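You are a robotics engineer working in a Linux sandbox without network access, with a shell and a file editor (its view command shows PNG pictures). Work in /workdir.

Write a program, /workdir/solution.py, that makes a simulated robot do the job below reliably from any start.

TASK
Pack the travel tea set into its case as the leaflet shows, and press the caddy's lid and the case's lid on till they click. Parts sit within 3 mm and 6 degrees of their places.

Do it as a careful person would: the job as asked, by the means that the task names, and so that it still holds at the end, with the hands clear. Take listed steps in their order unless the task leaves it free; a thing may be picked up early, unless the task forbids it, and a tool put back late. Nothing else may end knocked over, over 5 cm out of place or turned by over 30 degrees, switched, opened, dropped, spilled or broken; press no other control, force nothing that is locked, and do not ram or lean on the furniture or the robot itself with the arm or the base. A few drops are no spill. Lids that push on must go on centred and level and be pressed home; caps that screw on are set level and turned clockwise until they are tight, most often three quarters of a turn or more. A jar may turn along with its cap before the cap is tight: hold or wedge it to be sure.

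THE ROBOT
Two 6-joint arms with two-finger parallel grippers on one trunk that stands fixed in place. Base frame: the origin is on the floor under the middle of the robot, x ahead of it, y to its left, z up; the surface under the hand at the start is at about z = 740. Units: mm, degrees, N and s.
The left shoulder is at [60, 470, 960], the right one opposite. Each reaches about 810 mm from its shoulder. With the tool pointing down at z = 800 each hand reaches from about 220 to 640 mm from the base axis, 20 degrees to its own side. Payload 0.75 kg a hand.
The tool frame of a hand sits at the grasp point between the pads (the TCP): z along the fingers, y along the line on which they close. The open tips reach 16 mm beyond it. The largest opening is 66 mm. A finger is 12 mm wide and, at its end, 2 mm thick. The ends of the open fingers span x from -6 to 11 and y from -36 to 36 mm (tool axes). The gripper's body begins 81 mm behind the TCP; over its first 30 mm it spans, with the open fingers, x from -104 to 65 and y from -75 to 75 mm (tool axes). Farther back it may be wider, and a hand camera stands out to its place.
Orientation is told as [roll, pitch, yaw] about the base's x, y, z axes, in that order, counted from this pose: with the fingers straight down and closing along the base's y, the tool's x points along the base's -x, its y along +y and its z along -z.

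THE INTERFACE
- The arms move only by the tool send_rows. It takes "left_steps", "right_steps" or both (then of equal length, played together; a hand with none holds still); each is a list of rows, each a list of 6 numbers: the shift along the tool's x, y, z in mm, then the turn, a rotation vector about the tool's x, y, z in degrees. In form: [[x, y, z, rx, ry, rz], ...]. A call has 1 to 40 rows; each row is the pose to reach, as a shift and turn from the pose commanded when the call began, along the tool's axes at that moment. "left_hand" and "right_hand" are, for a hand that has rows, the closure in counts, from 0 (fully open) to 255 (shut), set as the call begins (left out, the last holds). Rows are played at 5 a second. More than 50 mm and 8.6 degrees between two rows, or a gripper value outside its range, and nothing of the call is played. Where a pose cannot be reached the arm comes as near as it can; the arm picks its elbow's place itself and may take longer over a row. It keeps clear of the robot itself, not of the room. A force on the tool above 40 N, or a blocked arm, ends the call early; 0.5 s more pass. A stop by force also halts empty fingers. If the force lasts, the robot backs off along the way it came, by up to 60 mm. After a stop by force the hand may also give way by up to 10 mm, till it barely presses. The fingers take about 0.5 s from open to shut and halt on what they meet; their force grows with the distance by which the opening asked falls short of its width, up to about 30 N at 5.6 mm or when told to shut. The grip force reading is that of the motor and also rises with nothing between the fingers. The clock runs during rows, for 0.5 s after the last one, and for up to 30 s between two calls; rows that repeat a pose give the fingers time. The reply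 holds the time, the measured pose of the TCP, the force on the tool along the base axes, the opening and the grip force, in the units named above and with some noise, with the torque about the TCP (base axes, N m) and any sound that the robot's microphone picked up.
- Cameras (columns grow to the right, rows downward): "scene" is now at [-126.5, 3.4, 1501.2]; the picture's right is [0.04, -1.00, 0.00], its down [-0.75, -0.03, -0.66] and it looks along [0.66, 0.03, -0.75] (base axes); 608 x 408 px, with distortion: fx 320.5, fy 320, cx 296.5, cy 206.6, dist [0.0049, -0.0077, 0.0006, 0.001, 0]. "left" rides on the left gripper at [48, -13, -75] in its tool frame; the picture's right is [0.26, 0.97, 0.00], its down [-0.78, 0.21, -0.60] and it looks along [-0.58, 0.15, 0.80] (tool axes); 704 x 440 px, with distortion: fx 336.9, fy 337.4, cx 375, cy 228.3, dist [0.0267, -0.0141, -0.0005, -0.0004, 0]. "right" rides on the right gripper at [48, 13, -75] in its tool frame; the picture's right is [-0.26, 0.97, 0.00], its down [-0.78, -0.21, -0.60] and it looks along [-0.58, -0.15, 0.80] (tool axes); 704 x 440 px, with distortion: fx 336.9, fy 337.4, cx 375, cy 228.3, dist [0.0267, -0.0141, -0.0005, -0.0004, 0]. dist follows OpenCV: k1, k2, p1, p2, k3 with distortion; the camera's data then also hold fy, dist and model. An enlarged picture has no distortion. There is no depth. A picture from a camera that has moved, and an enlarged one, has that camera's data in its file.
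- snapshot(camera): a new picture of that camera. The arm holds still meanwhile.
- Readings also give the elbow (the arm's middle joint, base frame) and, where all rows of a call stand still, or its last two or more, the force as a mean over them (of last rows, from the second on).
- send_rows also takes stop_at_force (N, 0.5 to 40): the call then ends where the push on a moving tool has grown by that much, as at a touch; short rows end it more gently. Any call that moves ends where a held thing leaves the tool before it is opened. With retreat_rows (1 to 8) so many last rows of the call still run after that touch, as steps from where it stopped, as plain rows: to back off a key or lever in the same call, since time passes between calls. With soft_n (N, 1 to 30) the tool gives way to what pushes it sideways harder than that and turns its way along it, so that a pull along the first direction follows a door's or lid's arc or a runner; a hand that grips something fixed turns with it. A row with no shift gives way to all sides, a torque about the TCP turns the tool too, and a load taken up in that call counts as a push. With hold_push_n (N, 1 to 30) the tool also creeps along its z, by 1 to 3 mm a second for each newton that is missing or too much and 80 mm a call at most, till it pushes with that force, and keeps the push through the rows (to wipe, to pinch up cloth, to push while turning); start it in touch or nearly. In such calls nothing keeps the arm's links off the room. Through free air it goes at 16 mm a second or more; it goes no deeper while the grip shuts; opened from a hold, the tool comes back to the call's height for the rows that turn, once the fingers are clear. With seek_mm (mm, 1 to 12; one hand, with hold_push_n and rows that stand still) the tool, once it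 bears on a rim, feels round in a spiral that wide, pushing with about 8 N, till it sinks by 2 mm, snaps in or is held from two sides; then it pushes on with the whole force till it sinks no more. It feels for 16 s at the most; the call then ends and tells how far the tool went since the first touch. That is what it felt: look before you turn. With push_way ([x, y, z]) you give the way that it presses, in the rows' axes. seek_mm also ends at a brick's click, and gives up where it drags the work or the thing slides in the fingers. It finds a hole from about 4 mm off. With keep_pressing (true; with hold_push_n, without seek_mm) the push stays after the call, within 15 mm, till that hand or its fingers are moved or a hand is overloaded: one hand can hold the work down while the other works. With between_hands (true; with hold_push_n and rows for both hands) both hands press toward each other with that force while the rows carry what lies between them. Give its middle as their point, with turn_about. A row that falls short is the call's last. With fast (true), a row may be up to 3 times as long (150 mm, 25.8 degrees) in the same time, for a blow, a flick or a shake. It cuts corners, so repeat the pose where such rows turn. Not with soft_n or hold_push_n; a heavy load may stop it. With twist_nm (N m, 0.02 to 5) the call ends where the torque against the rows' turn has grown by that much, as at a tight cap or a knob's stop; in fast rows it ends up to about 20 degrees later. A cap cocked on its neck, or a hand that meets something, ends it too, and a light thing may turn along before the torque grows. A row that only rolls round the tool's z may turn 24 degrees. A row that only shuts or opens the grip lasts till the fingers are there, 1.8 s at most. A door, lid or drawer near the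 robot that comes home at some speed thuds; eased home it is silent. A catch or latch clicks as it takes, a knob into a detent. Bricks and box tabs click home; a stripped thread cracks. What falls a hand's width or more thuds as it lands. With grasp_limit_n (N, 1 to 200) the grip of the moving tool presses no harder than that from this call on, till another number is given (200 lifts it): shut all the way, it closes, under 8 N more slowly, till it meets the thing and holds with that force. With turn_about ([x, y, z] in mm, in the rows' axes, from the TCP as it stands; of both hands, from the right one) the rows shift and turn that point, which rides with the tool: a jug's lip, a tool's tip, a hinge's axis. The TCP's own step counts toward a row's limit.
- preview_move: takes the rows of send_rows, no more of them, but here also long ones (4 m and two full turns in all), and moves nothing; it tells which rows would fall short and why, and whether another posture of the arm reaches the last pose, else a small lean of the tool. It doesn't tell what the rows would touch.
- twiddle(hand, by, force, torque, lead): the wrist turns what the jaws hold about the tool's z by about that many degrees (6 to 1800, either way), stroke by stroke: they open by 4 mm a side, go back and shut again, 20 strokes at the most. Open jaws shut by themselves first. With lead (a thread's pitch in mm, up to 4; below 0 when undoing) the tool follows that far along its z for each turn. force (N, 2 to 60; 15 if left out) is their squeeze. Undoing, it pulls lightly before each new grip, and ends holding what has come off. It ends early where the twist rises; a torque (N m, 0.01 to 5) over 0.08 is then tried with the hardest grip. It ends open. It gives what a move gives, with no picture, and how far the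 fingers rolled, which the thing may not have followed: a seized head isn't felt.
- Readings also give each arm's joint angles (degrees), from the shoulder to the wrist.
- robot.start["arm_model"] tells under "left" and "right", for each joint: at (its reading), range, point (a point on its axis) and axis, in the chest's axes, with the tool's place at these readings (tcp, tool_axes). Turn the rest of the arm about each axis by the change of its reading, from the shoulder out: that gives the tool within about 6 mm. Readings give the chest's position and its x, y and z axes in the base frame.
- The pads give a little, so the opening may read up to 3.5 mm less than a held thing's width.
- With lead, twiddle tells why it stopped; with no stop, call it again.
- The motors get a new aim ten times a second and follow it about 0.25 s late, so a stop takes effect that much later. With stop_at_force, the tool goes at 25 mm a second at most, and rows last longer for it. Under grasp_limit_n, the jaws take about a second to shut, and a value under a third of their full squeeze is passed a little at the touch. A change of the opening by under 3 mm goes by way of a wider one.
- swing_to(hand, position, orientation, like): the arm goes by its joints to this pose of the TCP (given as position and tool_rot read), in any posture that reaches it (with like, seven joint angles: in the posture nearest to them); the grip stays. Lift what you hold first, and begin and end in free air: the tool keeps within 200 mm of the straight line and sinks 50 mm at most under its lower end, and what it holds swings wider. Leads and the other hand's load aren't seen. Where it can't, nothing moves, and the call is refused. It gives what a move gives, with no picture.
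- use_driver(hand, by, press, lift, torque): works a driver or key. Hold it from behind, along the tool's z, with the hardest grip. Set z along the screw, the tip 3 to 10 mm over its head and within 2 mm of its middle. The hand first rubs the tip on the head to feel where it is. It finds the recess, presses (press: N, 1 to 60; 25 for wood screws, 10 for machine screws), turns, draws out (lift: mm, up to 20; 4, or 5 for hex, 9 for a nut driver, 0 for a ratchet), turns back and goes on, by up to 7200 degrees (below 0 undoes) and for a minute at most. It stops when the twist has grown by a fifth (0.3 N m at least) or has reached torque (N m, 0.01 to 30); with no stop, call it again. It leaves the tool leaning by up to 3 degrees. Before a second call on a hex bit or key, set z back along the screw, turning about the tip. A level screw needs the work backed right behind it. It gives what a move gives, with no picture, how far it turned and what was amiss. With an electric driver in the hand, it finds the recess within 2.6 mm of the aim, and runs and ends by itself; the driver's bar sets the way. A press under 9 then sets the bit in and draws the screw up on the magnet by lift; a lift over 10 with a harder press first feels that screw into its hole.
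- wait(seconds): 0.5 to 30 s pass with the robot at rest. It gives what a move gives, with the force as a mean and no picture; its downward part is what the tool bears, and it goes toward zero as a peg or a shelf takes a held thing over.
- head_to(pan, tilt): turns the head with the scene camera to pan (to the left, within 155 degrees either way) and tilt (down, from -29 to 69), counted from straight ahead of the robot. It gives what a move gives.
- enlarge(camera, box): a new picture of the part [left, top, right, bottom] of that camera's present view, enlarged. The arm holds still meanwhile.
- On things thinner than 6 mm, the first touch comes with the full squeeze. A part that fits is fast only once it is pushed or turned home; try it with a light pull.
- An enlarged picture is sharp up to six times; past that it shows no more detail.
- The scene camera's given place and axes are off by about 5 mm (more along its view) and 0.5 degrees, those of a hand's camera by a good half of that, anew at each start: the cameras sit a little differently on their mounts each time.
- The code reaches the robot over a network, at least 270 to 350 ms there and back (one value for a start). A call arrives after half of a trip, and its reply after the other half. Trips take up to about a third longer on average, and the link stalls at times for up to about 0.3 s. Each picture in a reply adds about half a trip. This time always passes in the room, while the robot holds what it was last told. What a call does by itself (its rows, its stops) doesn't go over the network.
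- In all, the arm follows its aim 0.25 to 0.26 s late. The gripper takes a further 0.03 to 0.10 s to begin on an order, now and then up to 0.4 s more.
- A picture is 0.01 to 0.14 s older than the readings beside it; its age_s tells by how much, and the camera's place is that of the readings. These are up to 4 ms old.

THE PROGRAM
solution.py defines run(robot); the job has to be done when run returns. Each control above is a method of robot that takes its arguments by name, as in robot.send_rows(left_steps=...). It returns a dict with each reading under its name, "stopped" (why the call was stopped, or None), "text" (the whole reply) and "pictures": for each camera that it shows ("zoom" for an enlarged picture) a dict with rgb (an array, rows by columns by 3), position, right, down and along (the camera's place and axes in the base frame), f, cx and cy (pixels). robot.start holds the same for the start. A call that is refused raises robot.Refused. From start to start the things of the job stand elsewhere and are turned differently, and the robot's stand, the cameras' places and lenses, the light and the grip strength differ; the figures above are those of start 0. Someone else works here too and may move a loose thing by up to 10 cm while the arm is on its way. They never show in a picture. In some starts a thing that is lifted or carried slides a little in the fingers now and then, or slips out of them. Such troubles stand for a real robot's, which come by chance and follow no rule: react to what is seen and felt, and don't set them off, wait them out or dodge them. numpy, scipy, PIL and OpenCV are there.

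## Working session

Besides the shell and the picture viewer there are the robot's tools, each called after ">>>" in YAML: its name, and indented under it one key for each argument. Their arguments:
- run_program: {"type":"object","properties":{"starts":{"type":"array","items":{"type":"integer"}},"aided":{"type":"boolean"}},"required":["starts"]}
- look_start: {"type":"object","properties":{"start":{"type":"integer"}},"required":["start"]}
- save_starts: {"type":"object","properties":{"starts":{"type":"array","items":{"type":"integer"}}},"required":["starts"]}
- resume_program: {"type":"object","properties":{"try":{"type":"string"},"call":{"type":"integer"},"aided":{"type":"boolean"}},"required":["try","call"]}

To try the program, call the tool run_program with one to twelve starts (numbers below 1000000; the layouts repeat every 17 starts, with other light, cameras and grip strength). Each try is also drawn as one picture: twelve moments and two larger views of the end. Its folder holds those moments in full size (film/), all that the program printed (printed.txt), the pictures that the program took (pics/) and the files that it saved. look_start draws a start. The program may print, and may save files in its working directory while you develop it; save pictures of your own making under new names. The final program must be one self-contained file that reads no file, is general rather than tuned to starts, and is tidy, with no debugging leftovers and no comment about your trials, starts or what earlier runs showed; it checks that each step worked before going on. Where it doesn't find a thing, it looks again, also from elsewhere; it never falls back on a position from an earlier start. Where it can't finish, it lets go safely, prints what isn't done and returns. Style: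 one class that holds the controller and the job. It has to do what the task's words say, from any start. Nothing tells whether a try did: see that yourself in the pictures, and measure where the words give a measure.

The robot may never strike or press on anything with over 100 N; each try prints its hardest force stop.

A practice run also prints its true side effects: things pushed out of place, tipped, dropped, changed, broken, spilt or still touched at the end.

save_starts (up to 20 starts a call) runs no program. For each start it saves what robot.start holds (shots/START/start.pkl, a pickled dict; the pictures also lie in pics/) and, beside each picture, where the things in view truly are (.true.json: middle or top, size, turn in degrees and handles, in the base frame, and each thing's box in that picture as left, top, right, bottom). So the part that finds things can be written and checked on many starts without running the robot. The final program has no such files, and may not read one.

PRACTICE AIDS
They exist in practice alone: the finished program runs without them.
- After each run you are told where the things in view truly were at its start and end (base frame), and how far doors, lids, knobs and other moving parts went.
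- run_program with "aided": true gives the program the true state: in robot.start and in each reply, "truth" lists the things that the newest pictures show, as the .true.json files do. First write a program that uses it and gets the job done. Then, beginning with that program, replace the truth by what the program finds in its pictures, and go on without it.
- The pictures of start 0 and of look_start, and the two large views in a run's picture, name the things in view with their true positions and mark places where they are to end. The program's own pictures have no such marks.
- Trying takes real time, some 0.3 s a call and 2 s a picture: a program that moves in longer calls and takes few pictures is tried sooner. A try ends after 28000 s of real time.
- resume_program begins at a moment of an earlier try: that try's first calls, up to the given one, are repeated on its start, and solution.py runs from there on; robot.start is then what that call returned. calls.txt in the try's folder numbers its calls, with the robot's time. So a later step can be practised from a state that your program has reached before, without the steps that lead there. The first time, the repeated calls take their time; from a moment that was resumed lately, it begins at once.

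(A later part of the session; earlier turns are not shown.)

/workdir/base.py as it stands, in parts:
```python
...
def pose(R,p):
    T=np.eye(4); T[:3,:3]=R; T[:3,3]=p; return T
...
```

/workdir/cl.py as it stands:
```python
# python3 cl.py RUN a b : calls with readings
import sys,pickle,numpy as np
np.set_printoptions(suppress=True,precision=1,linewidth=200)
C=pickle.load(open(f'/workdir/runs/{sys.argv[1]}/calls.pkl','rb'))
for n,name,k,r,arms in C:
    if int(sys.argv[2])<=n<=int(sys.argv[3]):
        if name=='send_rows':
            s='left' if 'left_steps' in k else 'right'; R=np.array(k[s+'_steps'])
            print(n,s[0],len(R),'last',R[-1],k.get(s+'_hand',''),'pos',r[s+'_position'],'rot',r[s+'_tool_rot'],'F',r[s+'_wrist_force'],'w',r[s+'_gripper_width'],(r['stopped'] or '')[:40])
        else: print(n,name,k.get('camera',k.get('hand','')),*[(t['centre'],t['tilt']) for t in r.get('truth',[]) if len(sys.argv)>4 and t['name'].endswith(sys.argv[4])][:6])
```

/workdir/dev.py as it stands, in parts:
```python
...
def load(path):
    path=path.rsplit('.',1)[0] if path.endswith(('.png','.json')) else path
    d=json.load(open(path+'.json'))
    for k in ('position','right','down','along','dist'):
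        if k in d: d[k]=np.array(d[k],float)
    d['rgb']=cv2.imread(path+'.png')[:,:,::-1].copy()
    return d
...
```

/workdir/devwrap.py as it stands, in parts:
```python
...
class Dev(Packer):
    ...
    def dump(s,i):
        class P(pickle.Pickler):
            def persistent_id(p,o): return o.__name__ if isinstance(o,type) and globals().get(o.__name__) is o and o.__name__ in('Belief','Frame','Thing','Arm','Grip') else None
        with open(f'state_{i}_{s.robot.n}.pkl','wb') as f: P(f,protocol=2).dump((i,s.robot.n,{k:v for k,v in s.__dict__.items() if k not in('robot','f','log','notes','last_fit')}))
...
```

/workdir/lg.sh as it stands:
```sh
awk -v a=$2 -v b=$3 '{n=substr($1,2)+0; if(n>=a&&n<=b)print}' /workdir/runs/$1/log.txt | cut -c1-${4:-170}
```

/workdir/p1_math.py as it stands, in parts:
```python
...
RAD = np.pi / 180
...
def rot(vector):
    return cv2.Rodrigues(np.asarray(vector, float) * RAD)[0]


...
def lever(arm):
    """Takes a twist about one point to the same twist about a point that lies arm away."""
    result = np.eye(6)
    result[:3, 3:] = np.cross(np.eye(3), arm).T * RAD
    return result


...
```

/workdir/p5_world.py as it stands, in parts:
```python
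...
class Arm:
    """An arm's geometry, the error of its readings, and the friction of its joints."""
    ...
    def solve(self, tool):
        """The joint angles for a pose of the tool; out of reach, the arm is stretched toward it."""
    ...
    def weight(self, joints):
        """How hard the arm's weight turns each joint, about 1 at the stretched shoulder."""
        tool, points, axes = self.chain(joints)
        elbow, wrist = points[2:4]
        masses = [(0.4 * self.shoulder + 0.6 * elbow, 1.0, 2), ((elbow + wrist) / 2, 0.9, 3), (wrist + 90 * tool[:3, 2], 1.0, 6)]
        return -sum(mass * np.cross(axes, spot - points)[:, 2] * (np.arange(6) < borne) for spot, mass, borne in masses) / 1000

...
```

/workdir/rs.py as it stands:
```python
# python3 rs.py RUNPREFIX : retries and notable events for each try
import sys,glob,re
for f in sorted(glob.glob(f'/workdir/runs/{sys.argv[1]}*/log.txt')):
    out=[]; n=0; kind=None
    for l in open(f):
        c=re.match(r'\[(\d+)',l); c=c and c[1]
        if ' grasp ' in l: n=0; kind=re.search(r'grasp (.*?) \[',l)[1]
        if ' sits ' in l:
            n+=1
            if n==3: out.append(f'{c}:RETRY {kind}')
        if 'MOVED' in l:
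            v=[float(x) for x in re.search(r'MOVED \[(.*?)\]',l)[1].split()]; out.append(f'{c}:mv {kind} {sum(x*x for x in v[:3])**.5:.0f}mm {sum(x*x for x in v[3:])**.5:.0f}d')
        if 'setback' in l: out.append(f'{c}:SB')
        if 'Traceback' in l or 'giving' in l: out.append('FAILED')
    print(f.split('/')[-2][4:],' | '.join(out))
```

```bash
cd /workdir && cat > fric.py <<'EOF'
import sys,glob,pickle,numpy as np
exec(''.join(open(f).read() for f in sorted(glob.glob('p[0-9]_*.py'))))
np.set_printoptions(suppress=True,precision=2,linewidth=200)
def mk(side):
    a=Arm.__new__(Arm); a.side=side; a.sign=1 if side=='left' else -1; a.shoulder=np.array([60.,470*a.sign,960]); a.senses=np.array([-a.sign,1,1,-a.sign,1,-a.sign]); return a
A={s:mk(s) for s in('left','right')}
rows=[]
for f in sorted(glob.glob('runs/02[45]_start*/calls.pkl')):
    C=pickle.load(open(f,'rb')); prev={}
    for n,name,k,r,arms in C:
        if name=='send_rows' and not r['stopped']:
            s='left' if 'left_steps' in k else 'right'; a=A[s]; R=np.array(k[s+'_steps']); cmd,load,_=arms[s=='right']
            if len(R)>=3 and s in prev and np.allclose(R[-2],R[-3]) and not np.allclose(R[-1],R[-2]):
                P=lambda row: cmd@pose(row[:3],rot(row[3:]))
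                qc=a.solve(P(R[-2])); ql=a.solve(P(R[-1])); q=np.delete(r[s+'_joint angles'],2)
                ways=np.sign(qc-ql)*(np.abs(qc-ql)>0.03); moved=q-prev[s]
                tool,turning=a.turning(q); arm_=(lever(tool[:3,:3]@a.TIPS[:3,3])@turning)[2]/RAD/1000
                rows.append(dict(run=f.split('/')[1],n=n,side=s,load=load,ways=ways,moved=moved,d=q-qc,w=a.weight(q),lev=-arm_,z=r[s+'_position'][2],nrows=len(R)))
        for s in A:
            if s+'_joint angles' in r: prev[s]=np.delete(r[s+'_joint angles'],2)
pickle.dump(rows,open('fric.pkl','wb'))
print(len(rows))
for run in sorted({r['run'] for r in rows}):
    out=[]
    for side in A:
        for heavy in (0,1):
            for way in (1,-1):
                S=[r for r in rows if r['run']==run and r['side']==side and (r['load']=='case lid')==heavy and r['load']!='case' and r['ways'][1]==way and r['moved'][1]*way>0.3]
                res=[r['d'][1]-(0.15+1.45*abs(r['w'][1])+heavy*3.8*r['lev'][1]/4.6-way*(0.62+0.68*abs(r['w'][1]))) for r in S]
                out.append(f"{np.median(res):5.2f}±{1.48*np.median(np.abs(res-np.median(res))):.2f}({len(res):2})" if res else ' '*14)
    print(run[4:],' '.join(out))
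EOF
OMP_NUM_THREADS=1 python3 fric.py
```

```text
9224
start34  0.03±0.15(98)  0.02±0.23(49)                                0.04±0.19(53)  0.12±0.22(29) -0.25±0.18( 3)  0.21±0.00( 1)
start35  0.05±0.16(97)  0.17±0.19(47)                                0.06±0.11(39)  0.03±0.12(18) -0.25±0.00( 1) -0.24±0.00( 1)
start36  0.04±0.17(69) -0.14±0.13(35)                                0.00±0.21(81) -0.04±0.15(40) -0.24±0.21( 6) -0.06±0.07( 2)
start37  0.01±0.11(79) -0.00±0.16(40)                                0.13±0.22(64) -0.07±0.16(42) -0.15±0.20( 2) -0.47±0.00( 1)
start38 -0.03±0.16(96)  0.02±0.22(46)                                0.12±0.22(66) -0.10±0.15(36) -0.01±0.07( 3) -0.34±0.00( 1)
start41 -0.03±0.15(88)  0.04±0.23(43)                                0.02±0.17(74)  0.20±0.13(41) -0.44±0.18( 2) -0.07±0.00( 1)
start42  0.07±0.14(84) -0.01±0.10(44)                                0.01±0.09(44)  0.00±0.15(23) -0.29±0.09( 2) -0.33±0.50( 2)
start44  0.01±0.14(94)  0.11±0.11(46)                                0.10±0.14(62)  0.02±0.16(28) -0.14±0.16( 2) -0.28±0.61( 3)
start46  0.04±0.16(103) -0.07±0.19(49)                                0.05±0.18(45) -0.05±0.19(26) -0.19±0.25( 2) -0.27±0.24( 3)
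start47  0.06±0.18(130) -0.05±0.18(66)                                0.15±0.15(46) -0.09±0.18(25)  0.13±0.33( 2) -0.45±0.30( 3)
start48  0.00±0.28(109)  0.12±0.24(57)                                0.06±0.27(43) -0.02±0.24(30) -0.23±0.32( 2)  0.14±0.00( 1)
start50  0.02±0.14(75)  0.06±0.19(40)                                0.08±0.20(65)  0.03±0.13(37)  0.02±0.07( 3) -0.13±0.00( 1)
start39  0.01±0.17(108)  0.03±0.21(57)                               -0.06±0.22(50) -0.10±0.15(30) -0.43±0.22( 3) -0.07±0.00( 1)
start40 -0.00±0.14(93)  0.12±0.22(50)                                0.01±0.16(44)  0.12±0.19(25) -0.53±0.18( 3) -0.15±0.00( 1)
start43 -0.02±0.15(80)  0.03±0.11(43)                                0.12±0.15(82) -0.03±0.10(44)  0.19±0.00( 1) -0.15±0.00( 1)
start45  0.03±0.20(110) -0.08±0.15(56)                                0.12±0.17(48) -0.04±0.22(33) -0.16±0.14( 2) -0.88±0.00( 1)
start49 -0.01±0.19(91) -0.06±0.12(52)                                0.12±0.25(52) -0.11±0.15(39) -0.03±0.40( 4) -0.29±0.00( 1)
start51  0.04±0.19(96)  0.07±0.16(45)                               -0.00±0.15(56)  0.14±0.23(30) -0.16±0.15( 2)  0.08±0.00( 1)
start52 -0.00±0.24(118)  0.01±0.17(53)                                0.10±0.24(39)  0.14±0.19(21) -0.11±0.28( 5) -0.08±0.09( 5)
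start53  0.08±0.13(68) -0.11±0.14(42)                                0.07±0.15(77)  0.04±0.16(43) -0.17±0.07( 6) -0.02±0.25( 2)
start54  0.01±0.14(85)  0.06±0.10(38)                                0.07±0.14(51) -0.05±0.14(31) -0.40±0.10( 2) -0.08±0.00( 1)
start55 -0.01±0.15(93)  0.09±0.11(49)                                0.08±0.17(87) -0.07±0.17(48) -0.24±0.18(17) -0.17±0.17(17)
start64  0.04±0.21(103) -0.09±0.20(56)                                0.09±0.14(39) -0.08±0.17(22)  0.04±0.16( 3)  0.01±0.00( 1)
start65  0.03±0.20(97)  0.19±0.25(51)                                0.09±0.26(41) -0.05±0.16(27)  0.04±0.07( 2)  0.09±0.00( 1)
```

```bash
cd /workdir && cat > fric2.py <<'EOF'
import pickle,numpy as np
np.set_printoptions(suppress=True,precision=2,linewidth=200)
rows=pickle.load(open('fric.pkl','rb'))
K=np.array([0.75, 4.6, 4.0, 0.18, 0.65, 0.18])
def res(r,W):
    load=abs(r['w'][1]); sag=np.array([0,.15+1.45*load,.28,0,.12,0])+W*r['lev']/K; fr=np.array([.16,.62+.68*load,.33,.08,.19,.14])
    return r['d']-(sag-r['ways']*fr)
for j in (1,2,4,0):
  print('joint',j+1)
  for kind,W in ((None,0),('light',0),('case lid',3.8)):
    for way in (1,-1):
        out=[]
        for lo,hi in ((0,.3),(.3,.7),(.7,1.5),(1.5,4),(4,100)):
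            S=[]
            for r in rows:
                k=r['load'] if r['load'] in(None,'case','case lid') else 'light'
                if k!=kind or r['ways'][j]!=way: continue
                e=res(r,W)[j]; want=(r['moved'][j]-e)*way
                if lo<=want<hi and r['moved'][j]*way>0.05: S.append(e)
            out.append(f"{np.median(S):5.2f}±{1.48*np.median(np.abs(S-np.median(S))):.2f}({len(S):4})" if S else ' '*16)
        print(f'{str(kind):9}',way,' '.join(out))
EOF
python3 fric2.py; for k in pitcher cup caddy persimmon; do echo $k; cat runs/025_*/log.txt | awk -v k="grasp $k \\\\[" '/ grasp /{g=($0~k)} g&&/ lower /{print}' | sed -E 's/.*lower +//; s/[][]/ /g' | awk '{n++; for(i=2;i<=4;i++){s[i]+=$i; q[i]+=$i*$i}} END{for(i=2;i<=4;i++) printf "%.1f±%.1f ", s[i]/n, sqrt(q[i]/n-(s[i]/n)^2); print n}'; done
```

```text
joint 2
None      1  0.05±0.11( 266)  0.01±0.22( 110)  0.06±0.14( 563)  0.04±0.13( 339) -0.01±0.16( 926)
None      -1  0.01±0.10( 240)  0.14±0.20(  68) -0.03±0.27(  80) -0.05±0.21( 329)  0.01±0.19( 890)
light     1  0.08±0.14( 356) -0.02±0.20( 365)  0.02±0.20( 331)  0.04±0.15( 330)  0.02±0.22( 598)
light     -1  0.05±0.10( 220)  0.21±0.16( 168)  0.44±0.26(  14)  0.08±0.15( 348)  0.06±0.15( 117)
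case lid  1 -0.03±0.08(  42) -0.25±0.15(  70) -0.30±0.20(  15) -0.25±0.25(  35) -0.10±0.57(   3)
case lid  -1 -0.04±0.13(   7) -0.10±0.24(  11) -0.15±0.17(  23) -0.08±0.25(  19)                 
joint 3
None      1 -0.06±0.09( 328) -0.16±0.16( 546) -0.19±0.32( 120) -0.02±0.43(  41) -0.06±0.25( 718)
None      -1 -0.08±0.17( 135)  0.03±0.27(  64)  0.01±0.25( 219)  0.06±0.34( 320)  0.02±0.30( 359)
light     1  0.06±0.18( 276) -0.02±0.24( 575) -0.11±0.31( 398) -0.06±0.30( 100) -0.10±0.23(  54)
light     -1 -0.13±0.19( 359) -0.04±0.22( 459)  0.15±0.37( 133)  0.04±0.46(  21)  0.02±0.39( 206)
case lid  1 -0.03±0.12(  26) -0.17±0.19(  78) -0.36±0.25(  68) -0.44±0.33(  26) -0.36±0.39(  40)
case lid  -1 -0.26±0.25(  19) -0.27±0.40(  10) -0.01±0.03(   6) -0.14±0.30(  22)                 
joint 5
None      1  0.03±0.14( 245) -0.04±0.19( 117) -0.13±0.17(  70) -0.09±0.25( 243) -0.10±0.22( 717)
None      -1 -0.09±0.15( 236) -0.01±0.23( 135) -0.02±0.17( 539) -0.01±0.19( 884)  0.02±0.20( 729)
light     1  0.06±0.18( 224)  0.05±0.26( 221)  0.02±0.28(  40) -0.04±0.17( 324)  0.01±0.23( 328)
light     -1 -0.12±0.18( 327) -0.05±0.23( 314) -0.02±0.25( 524)  0.00±0.18( 495)  0.02±0.20( 101)
case lid  1  0.03±0.10(  40) -0.08±0.22(  39) -0.22±0.31(   4) -0.20±0.19(  27)                 
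case lid  -1 -0.13±0.19(  35) -0.11±0.23(  36) -0.03±0.18(  53) -0.02±0.16(  31)  0.02±0.32(  36)
joint 1
None      1  0.03±0.07( 390) -0.07±0.14(  26) -0.00±0.09(  44) -0.00±0.09( 100) -0.03±0.12( 339)
None      -1 -0.02±0.06( 408)  0.01±0.12(  47) -0.01±0.10(  77) -0.01±0.09( 104)  0.03±0.19( 356)
light     1  0.03±0.06( 399) -0.07±0.10(  12) -0.04±0.09(   2) -0.14±0.17(   2)  0.01±0.11( 196)
light     -1 -0.02±0.05( 348)  0.01±0.06(  14)  0.10±0.10(   5)  0.14±0.01(   2)  0.00±0.12(  60)
case lid  1  0.02±0.04(  34) -0.03±0.06(   8)                                                   
case lid  -1 -0.02±0.04(  37)  0.06±0.00(   1)                                   -0.07±0.10(   2)
pitcher
-0.1±0.5 0.0±0.5 0.2±1.7 18
cup
-0.1±0.6 0.3±0.7 -0.2±1.1 96
caddy
-0.1±0.5 -0.1±0.6 0.5±1.0 15
persimmon
0.4±0.8 -0.1±0.8 2.3±3.4 21
```

```bash
cd /workdir && python3 rs.py 025; grep -n "RETRY" /dev/null; awk '/grasp cup/{g=1} /grasp caddy/{g=0} g&&/ (lower|sits|press|packed|setback|MOVED)/' runs/025_start54/log.txt | cut -c1-110
```

```text
start39 320:RETRY cup | 423:SB | 434:RETRY cup | 471:RETRY cup
start40 
start43 102:mv cup 2mm 3d | 164:SB
start45 250:mv cup 3mm 5d | 299:SB | 301:mv cup 5mm 8d | 400:RETRY cup
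start49 241:mv cup 4mm 1d | 271:mv cup 2mm 2d
start51 221:RETRY teapot lid
start52 284:SB | 523:mv persimmon 9mm 1d | 525:mv persimmon 5mm 2d | 559:RETRY persimmon | 595:SB | 688:mv case lid 4mm 3d | 702:mv case lid 5mm 3d | 703:RETRY case lid
start53 383:mv cup 3mm 0d
start54 234:RETRY cup | 266:RETRY cup | 321:RETRY cup | 362:RETRY cup | 400:RETRY cup
start55 32:SB | 33:SB | 138:SB | 168:mv pitcher 9mm 7d | 218:RETRY teapot | 511:SB | 689:RETRY case lid | 729:mv case lid 3mm 2d | 730:SB | 735:SB | 805:RETRY case lid | 844:SB | 849:SB | 852:SB | 855:SB | 858:SB | 932:mv case lid 3mm 2d | 933:RETRY case lid
start64 300:RETRY cup
start65 363:mv cup 4mm 0d
[218 360s]   lower 4.9 [-0.3  0.6 -1.   0.3  0.1  0.1]
[219 360s]   sits cup [-0.4  2.6  4. ] 0.4
[229 375s]   lower 4.9 [ 0.6  0.1 -0.5  0.  -0.1 -0.3]
[230 375s]   sits cup [0.3 1.9 4.6] 0.1
[234 380s]   sits cup [ 0.2  1.4 -0.4] 0.1
[234 380s] packed: cup
[250 407s]   lower 4.5 [-0.2  0.5 -0.2  0.1  0.1  0. ]
[251 407s]   sits cup [-0.7  2.1  4.5] 0.0
[261 422s]   lower 4.5 [ 0.6 -0.7  2.2  0.1  0.   0. ]
[262 422s]   sits cup [0.1 0.9 6.6] 0.1
[266 427s]   sits cup [ 0.3  0.3 -0.7] 0.1
[266 427s] packed: cup
[288 463s]   lower 4.5 [ 0.2  0.6 -0.4  0.1 -0.1 -0. ]
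[289 463s]   sits cup [-0.3  1.8  4.3] 0.1
[293 469s]   sits cup [ 0.5  1.4 -0.5] 2.0
[293 469s] packed: cup
[311 500s]   lower 4.5 [-0.2  0.9 -0.7  0.1 -0.  -0.1]
[312 500s]   sits cup [-0.5  2.4  3.9] 0.1
[316 506s]   lower 4.5 [ 0.1  0.5 -1.   0.   0.   0.1]
[317 506s]   sits cup [-0.6  2.1  3.5] 0.2
[321 511s]   sits cup [ 0.   0.9 -0.6] 0.4
[321 511s] packed: cup
[343 549s]   lower 4.5 [ 0.1  1.1 -0.2  0.2 -0.1 -0.1]
[344 549s]   sits cup [-0.4  2.6  4.5] 0.3
[350 558s]   lower 4.5 [ 0.1  0.9 -0.8  0.2 -0.  -0. ]
[351 558s]   sits cup [-0.7  2.4  4.1] 0.2
[361 573s]   lower 4.5 [-0.3  0.1 -1.5  0.1 -0.   0. ]
[362 573s]   sits cup [0.4 2.  3.3] 0.4
[366 578s]   sits cup [1.  1.2 0.1] 0.6
[366 578s] packed: cup
[383 608s]   lower 4.5 [-0.3  1.1 -1.9  0.3  0.   0.1]
[384 608s]   sits cup [-0.3  2.8  2.5] 0.1
[392 620s]   lower 4.5 [-0.1  0.7 -1.   0.2 -0.  -0.1]
[393 620s]   sits cup [-0.5  2.5  3.5] 0.3
[399 630s]   lower 4.5 [-1.   0.7 -0.9  0.2  0.1 -0.1]
[400 630s]   sits cup [-0.6  2.   4. ] 0.3
[404 635s]   sits cup [-0.   1.4 -0.6] 0.6
[404 635s] packed: cup
```

```bash
cd /workdir && bash lg.sh 025_start52 495 640 200
```

```text
[496 770s]     see case 0.72/19 [ 0.2 -2.1 -0.4] t0/0 | scoop 0.61/50 [-0.6 -3.1 -0.1] t1/1
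[504 782s]   lower 0.5 [ 1.   0.5  1.2  0.  -0.2  0.2]
[505 782s]     see case 0.73/26 [ 0.2 -1.8 -0.5] t0/0 | scoop 0.61/50 [-0.4 -1.9 -0.1] t0/1
[505 782s]   sits scoop [-0.   0.5  0.8] 0.2
[509 788s]     see case 0.70/113 [ 0.4 -2.2 -0.7] t0/0 | scoop 0.80/145 [-0.5 -2.4 -0.3] t0/0
[509 788s]   sits scoop [-0.3  0.4 -0.3] 0.3
[509 788s] packed: scoop
[509 788s]   grasp persimmon [331. 486.] left lean 5 cost 154
[511 794s]     see persimmon 0.75/72 [ 3.7 -1.4 0. ] t0/0
[513 797s]     see persimmon 0.71/72 [ 3.6 -1.4 0.1] t0/0
[519 807s]    width 35.6
[521 809s]     see persimmon 0.64/57 [ 3.5 -1.4 1.2] t1/0
[523 814s]   MOVED [-0.2  5.6 -6.4 -0.5 -0.2 -0.1] 0.17 0.64
[523 814s]     see case 0.57/100 [ 0.1 -2.1 -0.5] t0/0 | persimmon 0.64/65 [-0.5 -2.1 0.2] t1/0
[525 817s]   MOVED [-0.2  3.3 -3.7 -1.5 -0.2 -0.3] 0.48 0.7
[525 817s]     see case 0.64/94 [ 0.3 -2.1 -0.4] t0/0 | persimmon 0.70/67 [-0.2 -1.8 0.7] t2/1
[533 830s]   lower 11.5 [ 1.  -0.5  7.5 -0.3 -0.3  0.2]
[534 831s]   press 4 [-0.   0.1  0.1 -0.3 -0.2  0. ] [-0.6, 0.4, 12.5]
[535 831s]     see case 0.67/91 [ 0.5 -2. -0.3] t0/0 | persimmon 0.71/67 [ 0.1 -1.6 1. ] t1/2
[535 831s]   sits persimmon [-0.2  0.1 19.3] 0.9
[537 834s]     see case 0.67/89 [ 0.2 -1.9 -0.5] t0/0 | persimmon 0.69/67 [ 0.1 -1.3 0.5] t0/2
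[545 846s]   lower 11.5 [ 0.8 -1.1  7.5 -0.3 -0.3  0.1]
[546 848s]   press 4 [ 0.1 -0.1 -0.  -0.2 -0.1  0.1] [-0.3, 0.8, 11.2]
[547 848s]     see case 0.67/89 [ 0.3 -1.9 -0.4] t0/0 | persimmon 0.71/67 [ 0. -0.9 0.8] t1/2
[547 848s]   sits persimmon [-0.1 -0.4 19.2] 0.8
[549 850s]     see case 0.67/89 [ 0.1 -2. -0.5] t0/0 | persimmon 0.70/67 [ 0. -1.7 0.5] t0/2
[557 863s]   lower 11.5 [ 0.9 -0.9  7.4 -0.4 -0.4  0.3]
[558 864s]   press 4 [-0.  -0.   0.1 -0.3 -0.2  0.1] [-5.5, 6.0, 11.0]
[559 864s]     see case 0.67/91 [ 0.4 -1.9 -0.5] t0/0 | persimmon 0.69/67 [-0.4 -1.  0.8] t1/2
[559 864s]   sits persimmon [ 0.6 -0.5 19.2] 1.3
[561 866s]     see case 0.67/88 [ 0.3 -1.9 -0.6] t0/0 | persimmon 0.71/67 [ 0. -1.6 1. ] t1/2
[569 880s]   lower 11.5 [ 1.8 -1.1  7.5 -0.5 -0.4  0.1]
[570 881s]   press 4 [ 0.1 -0.  -0.  -0.  -0.   0. ] [-5.3, 7.8, 9.7]
[571 881s]     see case 0.67/89 [ 0.4 -2. -0.7] t0/0 | persimmon 0.71/67 [ 0. -1.1 0.6] t1/2
[571 881s]   sits persimmon [-0.  -0.3 19.1] 1.1
[573 883s]     see case 0.67/89 [ 0.1 -2.1 -0.7] t0/0 | persimmon 0.69/67 [-0.7 -1.8 1.1] t1/2
[581 896s]   lower 11.5 [ 1.3 -1.6  7.7 -0.4 -0.3  0.2]
[582 898s]   press 4 [-0.   0.   0.1  0.1  0.   0. ] [-8.1, 10.0, 9.5]
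[583 898s]     see case 0.67/89 [ 0.3 -2. -0.7] t0/0 | persimmon 0.71/67 [ 0.1 -1.8 0.9] t1/2
[583 898s]   sits persimmon [ 0.1 -0.1 19.3] 0.9
[585 900s]     see case 0.67/90 [ 0.1 -2. -0.7] t0/0 | persimmon 0.70/67 [-0.6 -1.8 0.4] t0/2
[593 912s]   lower 11.5 [ 1.2 -1.   7.2 -0.4 -0.4  0.2]
[594 914s]   press 4 [ 0.   0.1  0.1 -0.1 -0.   0. ] [-4.4, 6.3, 10.2]
[595 914s]     see case 0.67/89 [ 0.4 -2.1 -0.6] t0/0 | persimmon 0.72/66 [ 0.1 -1.  0.6] t1/2
[595 914s]   sits persimmon [ 0.1 -1.3 18.9] 1.2
[595 914s] setback: the persimmon does not go in.
[597 920s]     see persimmon 0.66/67 [ 3.4 -0.8 1.2] t0/2
[600 925s]   lower 10.0 [ 1.8 -0.6  0.5 -0.  -0.  -0.1]
[605 932s]     see persimmon 0.73/72 [ 3.8 -0.8 0. ] t0/0
[614 936s]     identify 3 lost [] case 0.65/235 [ 0.1 -2.9 -0.3] t0/0 | persimmon 0.76/72 [ 3.7 -0.9 0. ] t0/0
[614 936s]   grasp persimmon [332. 487.] left lean 0 cost 156
[616 944s]     see persimmon 0.74/72 [ 3.8 -0.9 -0.1] t0/0
[618 947s]     see persimmon 0.69/72 [ 3.8 -1.2 -0.1] t0/0
[625 958s]    width 35.9
[627 960s]     see persimmon 0.63/58 [ 3.3 -1.3 0.4] t1/0
[629 965s]     see case 0.59/105 [ 0.2 -2.9 -0.2] t0/0 | persimmon 0.54/58 [-0.5 -2.7 0.9] t1/1
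[631 968s]     see case 0.66/97 [ 0. -2.6 -0.2] t0/0 | persimmon 0.62/60 [-0.1 -2.5 1.6] t1/1
[639 980s]   lower 7.9 [-0.   0.1  2.3  0.  -0.  -0.2]
[640 980s]     see case 0.64/99 [ 0. -2.8 -0.1] t0/0 | persimmon 0.65/60 [ 0. -2.9 1.4] t1/1
[640 980s]   sits persimmon [-0.7  0.7 10.2] 0.6
```

```bash
cd /workdir && bash lg.sh 025_start54 196 234 200; bash lg.sh 025_start54 370 404 200; grep TRUE runs/025_start54/log.txt
```

```text
[198 329s]     see cup 0.85/72 [ 2.4 -1.  0. ] t0/0
[200 331s]     see cup 0.81/72 [ 2.3 -0.9 -0. ] t0/0
[207 343s]    width 50.4
[209 345s]     see cup 0.72/61 [ 2. -1.8 0.6] t0/0
[211 348s]     see case 0.79/87 [ 0.8 -1.9 0.3] t0/0 | cup 0.76/61 [ 0.3 -1.3 0.8] t0/0
[213 352s]     see case 0.76/84 [ 0.6 -1.3 0.3] t0/0 | cup 0.80/62 [-0.2 -0.7 1.6] t0/0
[218 360s]   lower 4.9 [-0.3  0.6 -1.   0.3  0.1  0.1]
[219 360s]     see case 0.72/86 [ 0.4 -1.3 0.4] t0/0 | cup 0.77/61 [-0.8 -1.5 1. ] t0/0
[219 360s]   sits cup [-0.4  2.6  4. ] 0.4
[221 362s]     see case 0.76/85 [ 0.5 -1.4 0.4] t0/0 | cup 0.80/62 [-0.6 -1.3 1.5] t0/0
[229 375s]   lower 4.9 [ 0.6  0.1 -0.5  0.  -0.1 -0.3]
[230 375s]     see case 0.73/84 [ 0.6 -1.3 0.5] t0/0 | cup 0.79/61 [ 0. -1.2 0.7] t0/0
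[230 375s]   sits cup [0.3 1.9 4.6] 0.1
[234 380s]     see case 0.77/126 [ 0.8 -1.2 0.4] t0/0 | cup 0.80/68 [ 0.2 -1.5 0.6] t0/0
[234 380s]   sits cup [ 0.2  1.4 -0.4] 0.1
[234 380s] packed: cup
[234 380s]   grasp cup [497. 183.] left lean 15 cost 30
[370 585s]     see cup 0.68/90 [ 4.8 -1.1 -0.1] t0/0
[375 594s]    width 50.2
[377 596s]     see cup 0.57/78 [ 4.7 -2. -0.1] t0/0
[379 602s]     see cup 0.66/19 [ 0.6 -1.9 0.4] t0/0 | case 0.72/54 [ 0.7 -1.2 0.5] t0/0 | cup 0.61/78 [ 0.3 -1.2 1.4] t0/0
[381 605s]     see case 0.72/41 [ 0.9 -1.  0.5] t0/0 | cup 0.64/47 [ 0.7 -1.5 0.7] t0/0 | cup 0.62/77 [ 0.1 -1.  0.7] t0/0
[383 608s]   lower 4.5 [-0.3  1.1 -1.9  0.3  0.   0.1]
[384 608s]     see case 0.67/45 [ 0.7 -1.  0.4] t0/0 | cup 0.60/41 [ 0.3 -1.6 0.7] t0/0 | cup 0.62/78 [ 0. -0.8 1.3] t0/0
[384 608s]   sits cup [-0.3  2.8  2.5] 0.1
[386 611s]     see case 0.72/43 [ 0.8 -0.9 0.4] t0/0 | cup 0.67/45 [ 0.3 -1.3 0.9] t1/0 | cup 0.61/78 [ 0.3 -1.2 1.4] t0/0
[392 620s]   lower 4.5 [-0.1  0.7 -1.   0.2 -0.  -0.1]
[393 620s]     see case 0.69/44 [ 0.9 -1.  0.4] t0/0 | cup 0.58/42 [ 0.3 -1.4 1. ] t1/0 | cup 0.64/79 [ 0.1 -1.  1.4] t0/0
[393 620s]   sits cup [-0.5  2.5  3.5] 0.3
[395 623s]     see case 0.71/43 [ 0.7 -1.2 0.4] t0/0 | cup 0.67/46 [ 0.2 -1.5 1.3] t1/0 | cup 0.61/78 [-0. -1.2 1.7] t0/0
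[399 630s]   lower 4.5 [-1.   0.7 -0.9  0.2  0.1 -0.1]
[400 630s]     see case 0.69/44 [ 0.8 -1.  0.4] t0/0 | cup 0.59/42 [ 0.2 -1.3 1.3] t1/0 | cup 0.63/78 [-0.1 -1.5 0.9] t0/0
[400 630s]   sits cup [-0.6  2.   4. ] 0.3
[404 635s]     see case 0.71/58 [ 0.7 -1.  0.4] t0/0 | cup 0.73/90 [ 0.2 -2.  0.3] t1/0
[404 635s]   sits cup [-0.   1.4 -0.6] 0.6
[404 635s] packed: cup
[404 635s]   grasp caddy [619. 284.] left lean 10 cost 13
[532 846s]   TRUE pitcher -1,1,-1 | teapot 0,-0,-0 | strainer 0,-0,-0 | teapot lid -1,1,-0 | cup -1,1,-0 | cup -1,1,0 | cup -0,1,-1 | cup -1,1,-1 | cup -2,-0,0 | cup -1,-0,-0 | caddy 0,-0,0 | persimmon 1,1,-0 | scoop 1,1,-1 | caddy lid 0,-0,-1
```

```bash
cd /workdir && python3 cl.py 025_start54 378 400 "travel cup" | cut -c1-200; python3 - <<'EOF'
import pickle,glob,numpy as np
exec(''.join(open(f).read() for f in sorted(glob.glob('/workdir/p[0-9]_*.py'))))
np.set_printoptions(suppress=True,precision=1,linewidth=200)
L=pickle.load(open('/workdir/runs/025_start54/log.pkl','rb'))
for e in L:
    if 379<=e['n']<=404 and e['fit'] is not None:
        print(e['n'],e['kind'],'cam',e['cam'][:3,3],'before',e['before'][:3,3],'fit',(e['cam']@e['fit'])[:3,3],'incam',e['fit'][:3,3])
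EOF
```

```text
378 l 20 last [ 107.6 -505.   -87.7   16.8    0.1   60.5]  pos [387.2, -27.6, 858.6] rot [-0.5, -13.4, -61.7] F [-4.8, 6.8, -1.1] w 50.2 
379 snapshot left ([398.0, 3.0, 779.0], 0) ([398.0, 3.0, 789.0], 0) ([399.0, -58.0, 769.0], 0) ([398.0, 3.0, 769.0], 0) ([384.0, -33.0, 836.0], 0) ([398.0, -57.0, 779.0], 0)
380 l 8 last [-19.4   1.7  33.7  -0.1   0.    1.1]  pos [400.9, -50.4, 826.9] rot [-0.3, -13.3, -62.7] F [6.3, -9.0, 1.0] w 50.2 
381 snapshot left ([398.0, 3.0, 779.0], 0) ([398.0, 3.0, 789.0], 0) ([399.0, -58.0, 769.0], 0) ([398.0, 3.0, 769.0], 0) ([398.0, -56.0, 805.0], 0) ([398.0, -57.0, 779.0], 0)
382 l 3 last [ 0.1 -0.   2.7 -0.  -0.1 -0.2]  pos [401.4, -50.9, 824.8] rot [-0.3, -13.5, -62.3] F [-2.2, 3.7, -0.8] w 50.2 
383 l 4 last [ 3.2  0.6 10.1 -0.   0.1 -0. ]  pos [401.1, -50.2, 813.7] rot [-0.2, -13.2, -62.3] F [-4.4, 7.2, -0.6] w 50.2 
384 snapshot left ([398.0, 3.0, 779.0], 0) ([398.0, 3.0, 789.0], 0) ([399.0, -58.0, 769.0], 0) ([398.0, 3.0, 769.0], 0) ([398.0, -56.0, 791.0], 0) ([398.0, -57.0, 779.0], 0)
385 l 5 last [ -5.4  -0.3 -17.7   0.4  -0.5   0.9]  pos [400.4, -49.9, 822.5] rot [-0.5, -13.0, -63.3] F [-2.3, 4.4, -2.7] w 50.2 
386 snapshot left ([398.0, 3.0, 779.0], 0) ([398.0, 3.0, 789.0], 0) ([399.0, -58.0, 769.0], 0) ([398.0, 3.0, 769.0], 0) ([397.0, -55.0, 800.0], 0) ([398.0, -57.0, 779.0], 0)
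387 l 3 last [ 2.5 -0.3  7.5 -0.1  0.3 -0.2]  pos [401.2, -50.9, 822.7] rot [-0.4, -13.4, -62.9] F [-4.1, 6.6, -1.9] w 50.2 
388 l 3 last [-2.9  0.5 -7.5 -0.1 -0.6  0.1]  pos [400.7, -50.3, 822.3] rot [-0.5, -13.3, -62.9] F [9.7, -13.9, -0.8] w 50.2 
389 l 3 last [-1.6  0.2 -1.7 -0.  -0.3  0.1]  pos [401.5, -51.8, 825.0] rot [-0.4, -13.7, -63.3] F [6.8, -10.4, -1.4] w 50.2 
390 l 3 last [ 1.4 -0.1  0.9  0.   0.2 -0.2]  pos [400.5, -50.9, 823.4] rot [-0.7, -13.4, -62.8] F [3.2, -5.3, -2.3] w 50.2 
391 l 3 last [-0.8  0.3 -0.9 -0.1 -0.1  0.2]  pos [401.2, -50.7, 824.4] rot [-0.4, -13.6, -63.1] F [4.7, -6.8, -3.3] w 50.2 
392 l 4 last [ 7.4 -0.4 19.3  0.1  1.  -0.1]  pos [401.1, -50.4, 814.5] rot [-0.4, -13.4, -63.1] F [-2.7, 4.1, -0.9] w 50.2 
393 snapshot left ([398.0, 3.0, 779.0], 0) ([398.0, 3.0, 789.0], 0) ([399.0, -58.0, 769.0], 0) ([398.0, 3.0, 769.0], 0) ([398.0, -56.0, 792.0], 0) ([398.0, -57.0, 779.0], 0)
394 l 5 last [ -5.8  -0.1 -17.8   0.2  -0.5   0.8]  pos [400.2, -50.7, 823.5] rot [-0.5, -13.2, -64.1] F [1.8, -3.0, -1.6] w 50.2 
395 snapshot left ([398.0, 3.0, 779.0], 0) ([398.0, 3.0, 789.0], 0) ([399.0, -58.0, 769.0], 0) ([398.0, 3.0, 769.0], 0) ([397.0, -56.0, 801.0], 0) ([398.0, -57.0, 779.0], 0)
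396 l 3 last [ 2.2  0.8  7.6 -0.2  0.4 -0.5]  pos [402.4, -51.8, 825.8] rot [-0.3, -13.4, -63.5] F [-4.1, 6.1, -1.0] w 50.2 
397 l 3 last [-3.3  0.5 -7.6 -0.1 -0.8  0. ]  pos [402.9, -50.3, 822.9] rot [-0.6, -13.5, -63.2] F [1.8, -3.3, -2.7] w 50.2 
398 l 3 last [-1.2 -1.2 -1.5 -0.  -0.1  0.2]  pos [402.3, -51.6, 825.8] rot [-0.3, -13.7, -63.4] F [9.3, -13.5, -2.1] w 50.2 
399 l 4 last [ 7.7  0.6 19.2  0.2  0.9 -0.2]  pos [401.1, -50.7, 814.9] rot [-0.5, -13.4, -63.4] F [0.7, -2.0, -0.3] w 50.2 
400 snapshot left ([398.0, 3.0, 779.0], 0) ([398.0, 3.0, 789.0], 0) ([399.0, -58.0, 769.0], 0) ([398.0, 3.0, 769.0], 0) ([398.0, -56.0, 793.0], 0) ([398.0, -57.0, 779.0], 0)
379 cup cam [337.5  17.1 925.5] before [398.6 -59.  764.4] fit [398.6 -59.  764.4] incam [ -0.3 -66.6 176.2]
379 case cam [337.5  17.  925.6] before [364.7  11.6 740.4] fit [364.7  11.7 740.6] incam [  27.8 -129.6  132. ]
379 cup cam [337.5  17.1 925.5] before [384.4 -34.1 822.5] fit [384.3 -34.3 822.4] incam [  3.3 -37.8 118.3]
381 case cam [351.9  -5.2 893.9] before [364.7  11.7 740.5] fit [364.9  11.9 740.5] incam [  31.1 -120.8   91.8]
381 cup cam [351.8  -5.3 893.9] before [398.7 -58.8 764.4] fit [398.7 -58.6 764.9] incam [  4.2 -57.1 135.6]
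381 cup cam [351.9  -5.3 893.8] before [398.1 -57.  790.7] fit [398.1 -57.1 790.6] incam [  3.3 -37.8 118.4]
384 case cam [351.5  -5.5 880.4] before [365.   11.8 740.5] fit [364.7  11.9 740.3] incam [  30.4 -110.3   83.7]
384 cup cam [351.4  -5.5 880.4] before [398.3 -58.6 764.6] fit [398.3 -58.7 764.8] incam [  2.9 -46.7 127.3]
384 cup cam [351.5  -5.5 880.4] before [398.  -56.8 777.2] fit [398.  -56.8 777.3] incam [  3.3 -37.8 118.3]
386 case cam [352.1  -4.4 890. ] before [364.7  11.9 740.4] fit [364.8  12.  740.4] incam [  30.1 -117.3   90.4]
386 cup cam [352.1  -4.4 890. ] before [398.4 -58.6 764.7] fit [398.3 -58.4 765. ] incam [  3.9 -53.1 133.7]
386 cup cam [352.1  -4.4 890. ] before [397.2 -56.1 786.5] fit [397.2 -56.2 786.4] incam [  3.3 -37.8 118.4]
393 case cam [352.3  -4.8 881.5] before [364.8  12.  740.4] fit [364.9  11.8 740.4] incam [  29.8 -111.3   83.9]
393 cup cam [352.3  -4.8 881.5] before [398.4 -58.6 764.9] fit [398.3 -58.6 765.1] incam [  3.3 -47.5 127.6]
393 cup cam [352.3  -4.8 881.5] before [398.1 -57.  778.4] fit [398.1 -57.  778.4] incam [  3.3 -37.8 118.3]
395 case cam [352.3  -4.5 891.1] before [364.8  11.9 740.4] fit [364.7  11.6 740.5] incam [  30.  -118.5   90.4]
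395 cup cam [352.3  -4.5 891.1] before [398.3 -58.8 765.1] fit [398.2 -58.7 765.4] incam [  4.7 -54.  133.9]
395 cup cam [352.3  -4.5 891.1] before [396.9 -57.1 787.8] fit [396.9 -57.2 787.7] incam [  3.2 -37.8 118.4]
400 case cam [352.6  -5.1 882. ] before [364.7  11.6 740.5] fit [364.8  11.8 740.4] incam [  30. -112.   84.]
400 cup cam [352.6  -5.1 882. ] before [398.3 -58.6 765.2] fit [398.2 -58.6 765.3] incam [  3.7 -47.9 127.5]
400 cup cam [352.6  -5.1 882. ] before [397.9 -57.6 778.8] fit [397.9 -57.5 778.9] incam [  3.3 -37.8 118.3]
404 case cam [339.6  19.4 936.8] before [364.8  11.8 740.4] fit [364.6  11.8 740.3] incam [  25.8 -138.6  139.2]
404 cup cam [339.6  19.4 936.7] before [398.3 -59.6 774.9] fit [398.3 -58.1 774.3] incam [ -0.5 -67.5 176.9]
```

```bash
cd /workdir && python3 - <<'EOF'
import pickle,glob,re,numpy as np
np.set_printoptions(suppress=True,precision=1,linewidth=200)
C=pickle.load(open('runs/025_start54/calls.pkl','rb'))
print({k:v for k,v in C[383][3].items() if k!='truth'}); print({k:v for k,v in C[382][3].items() if k not in('truth','text')})
for f in sorted(glob.glob('runs/025_*/log.txt')):
    out=[]; low=None
    for l in open(f):
        if ' grasp ' in l: kind=re.search(r'grasp (.*?) \[',l)[1]; side=l.split(']')[2].split()[0][0]
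        if ' lower ' in l: low=np.array(l.split('[')[2].split(']')[0].split(),float)
        elif ' sits ' in l and low is not None:
            if kind in('cup','caddy'): v=np.array(l.split('[')[2].split(']')[0].split(),float); out.append(f"{side}{v[0]-low[0]:.1f},{v[1]-low[1]:.1f}")
            low=None
    print(f[9:16],' '.join(out))
EOF
sed -n 1,109p p1_math.py
```

```text
{'stopped': None, 'text': 'taken', 'taken': ''}
{'stopped': None, 'time': 608.4, 'left_position': [401.1, -50.2, 813.7], 'left_tool_rot': [-0.2, -13.2, -62.3], 'left_wrist_force': [-4.4, 7.2, -0.6], 'left_ft_torque': [-0.14, -0.03, 0.02], 'left_gripper_width': 50.2, 'left_gripper_force': 33.2, 'left_joint angles': [56.2, 57.0, 0.0, 45.6, 1.8, 64.3, -6.8], 'left_elbow': [215.7, 231.0, 1075.2], 'right_position': [340.1, -450.2, 1066.3], 'right_tool_rot': [-0.1, 0.7, -0.2], 'right_wrist_force': [0.0, -0.7, 0.1], 'right_ft_torque': [0.01, 0.02, 0.02], 'right_gripper_width': 65.7, 'right_gripper_force': 0.0, 'right_joint angles': [4.1, -14.4, 0.0, 104.3, 0.0, 90.8, 4.2], 'right_elbow': [44.1, -472.9, 1266.0], "left joints allow a turn about the tool's z of": [160.0, -180.0], 'chest position': [0.2, 0.1, 960.0], 'chest axes': [[1.0, 0.0, 0.0], [0.0, 1.0, 0.0], [0.0, 0.0, 1.0]], 'head pan, tilt': [0.1, 52.0]}
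start39 l-0.5,-1.3 l-0.5,-1.4 l0.3,-1.3 l-0.9,-1.2 l-0.6,-1.3 l-0.6,-1.0 l-0.5,-1.4 l0.1,-1.3 l-0.2,-1.2 l-0.6,0.4
start40 l0.5,-1.4 l-0.1,0.3 l-0.2,-0.8 l-0.2,-0.7 l0.5,-0.7 l0.0,-1.0 l0.2,-1.1
start43 l-1.0,-0.2 l-1.1,-0.2 r-0.7,-0.9 l-1.2,-0.1 l-0.9,0.3 l-0.9,0.3 l-0.8,-0.3
start45 l0.9,0.7 l1.1,0.6 l0.5,0.6 l1.1,0.7 l0.4,0.7 l0.7,0.7 l0.7,0.3 l1.1,-0.2
start49 l0.8,-0.6 l0.9,-0.2 l0.5,-1.2 l0.8,-0.4 l0.6,-0.7 l0.6,-0.9 l0.5,-0.1
start51 l0.7,-0.7 l0.1,-0.6 l0.5,-0.8 l0.8,-0.7 l0.3,-0.9 l0.3,0.1 l0.4,-0.3
start52 l-0.6,0.1 l-0.9,-0.1 l-0.6,0.0 l-1.2,-0.2 l-0.8,0.1 l-1.6,-0.1 l-0.2,-0.6
start53 r0.9,0.4 l1.5,-0.5 l1.2,0.6 l1.1,0.1 l1.1,0.3 l1.1,-0.1 l0.6,-0.1
start54 l-0.1,2.0 l-0.3,1.8 l-0.5,1.6 l-0.5,1.6 l-0.5,1.2 l-0.3,1.5 l-0.7,1.6 l-0.5,1.5 l-0.8,1.5 l0.7,1.9 l0.0,1.7 l-0.4,1.8 l0.4,1.3 l-0.6,0.8
start55 l0.9,-1.4 l1.2,-1.5 l0.8,-0.9 l1.1,-2.2 l0.1,-1.1 l0.1,-0.9 l0.4,-0.4
start64 l1.4,-0.3 l0.6,-0.2 l1.5,-0.4 l1.3,-0.1 l0.8,-0.1 l1.4,-0.3 l1.2,-0.1 l1.2,-0.3
start65 l1.4,0.2 l0.6,0.2 l0.9,0.2 l1.0,0.0 l1.4,-0.1 l0.9,0.0 l0.3,0.1
"""Packs the travel tea set into its case, in the order of the leaflet.

Lengths are in mm and angles in degrees. A pose is a 4 x 4 matrix in the base frame; a part's
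own frame lies in the middle of its underside, with z up.
"""
from collections import Counter, namedtuple
from contextlib import suppress
from itertools import islice, permutations, product, takewhile

import cv2
import numpy as np
from scipy.linalg import block_diag
from scipy.signal import correlate
from scipy.spatial import KDTree
from scipy.spatial.transform import Rotation

X, Y, Z = np.eye(3)
RAD = np.pi / 180
TABLE = 740.0
WORK_AREA = np.array([[220, -640], [760, 660]], float)   # the corners of what is searched


# ---------------------------------------------------------------- poses

def rot(vector):
    return cv2.Rodrigues(np.asarray(vector, float) * RAD)[0]


def rotvec(matrix):
    return Rotation.from_matrix(matrix[:3, :3]).as_rotvec(degrees=True)


def pose(position=(0, 0, 0), rotation=np.eye(3)):
    result = np.eye(4)
    result[:3, :3], result[:3, 3] = rotation, position
    return result


def upright(x, y, z, yaw=0.0):
    return pose((x, y, z), rot(Z * yaw))


def inverse(frame):
    return pose(-frame[:3, 3] @ frame[:3, :3], frame[:3, :3].T)


def apply(frame, points):
    return np.asarray(points, float) @ frame[:3, :3].T + frame[:3, 3]


def nudged(frame, twist):
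    """The pose shifted, and turned about its own origin, along the outer axes."""
    return pose(frame[:3, 3] + twist[:3], rot(twist[3:]) @ frame[:3, :3])


def shifted(frame, shift):
    return pose(frame[:3, 3] + shift, frame[:3, :3])


def gap(start, end):
    """The twist with which nudged() takes start to end."""
    return np.r_[end[:3, 3] - start[:3, 3], rotvec(end[:3, :3] @ start[:3, :3].T)]


def lever(arm):
    """Takes a twist about one point to the same twist about a point that lies arm away."""
    result = np.eye(6)
    result[:3, 3:] = np.cross(np.eye(3), arm).T * RAD
    return result


def both(rotation):
    """Takes a twist from the axes of this rotation to the outer ones."""
    return np.kron(np.eye(2), rotation[:3, :3])


def yaw_of(frame):
    return np.arctan2(frame[1, 0], frame[0, 0]) / RAD


def tilt_of(frame):
    return np.arccos(np.clip(frame[2, 2], -1, 1)) / RAD


def wrapped(angle, period=360.0):
    return (angle + period / 2) % period - period / 2


def norm(vectors):
    return np.linalg.norm(vectors, axis=-1)


def unit(vectors):
    return vectors / (norm(vectors)[..., None] + 1e-9)


def spread(shift, turn):
    """Covariance of a twist from standard deviations (one for all axes, or one for each)."""
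    return np.diag(np.r_[np.broadcast_to(shift, 3), np.broadcast_to(turn, 3)].astype(float) ** 2)


def doubt_on_table(shift, turn):
    return spread((shift, shift, 0.2), (0.1, 0.1, turn))


def level_grid(z, pitch):
    """Points all over the work area at one height; rows run along x and columns along y."""
    x, y = np.meshgrid(*[np.arange(low, high, pitch) for low, high in WORK_AREA.T], indexing='ij')
    return np.dstack([x, y, np.full_like(x, z)])
```

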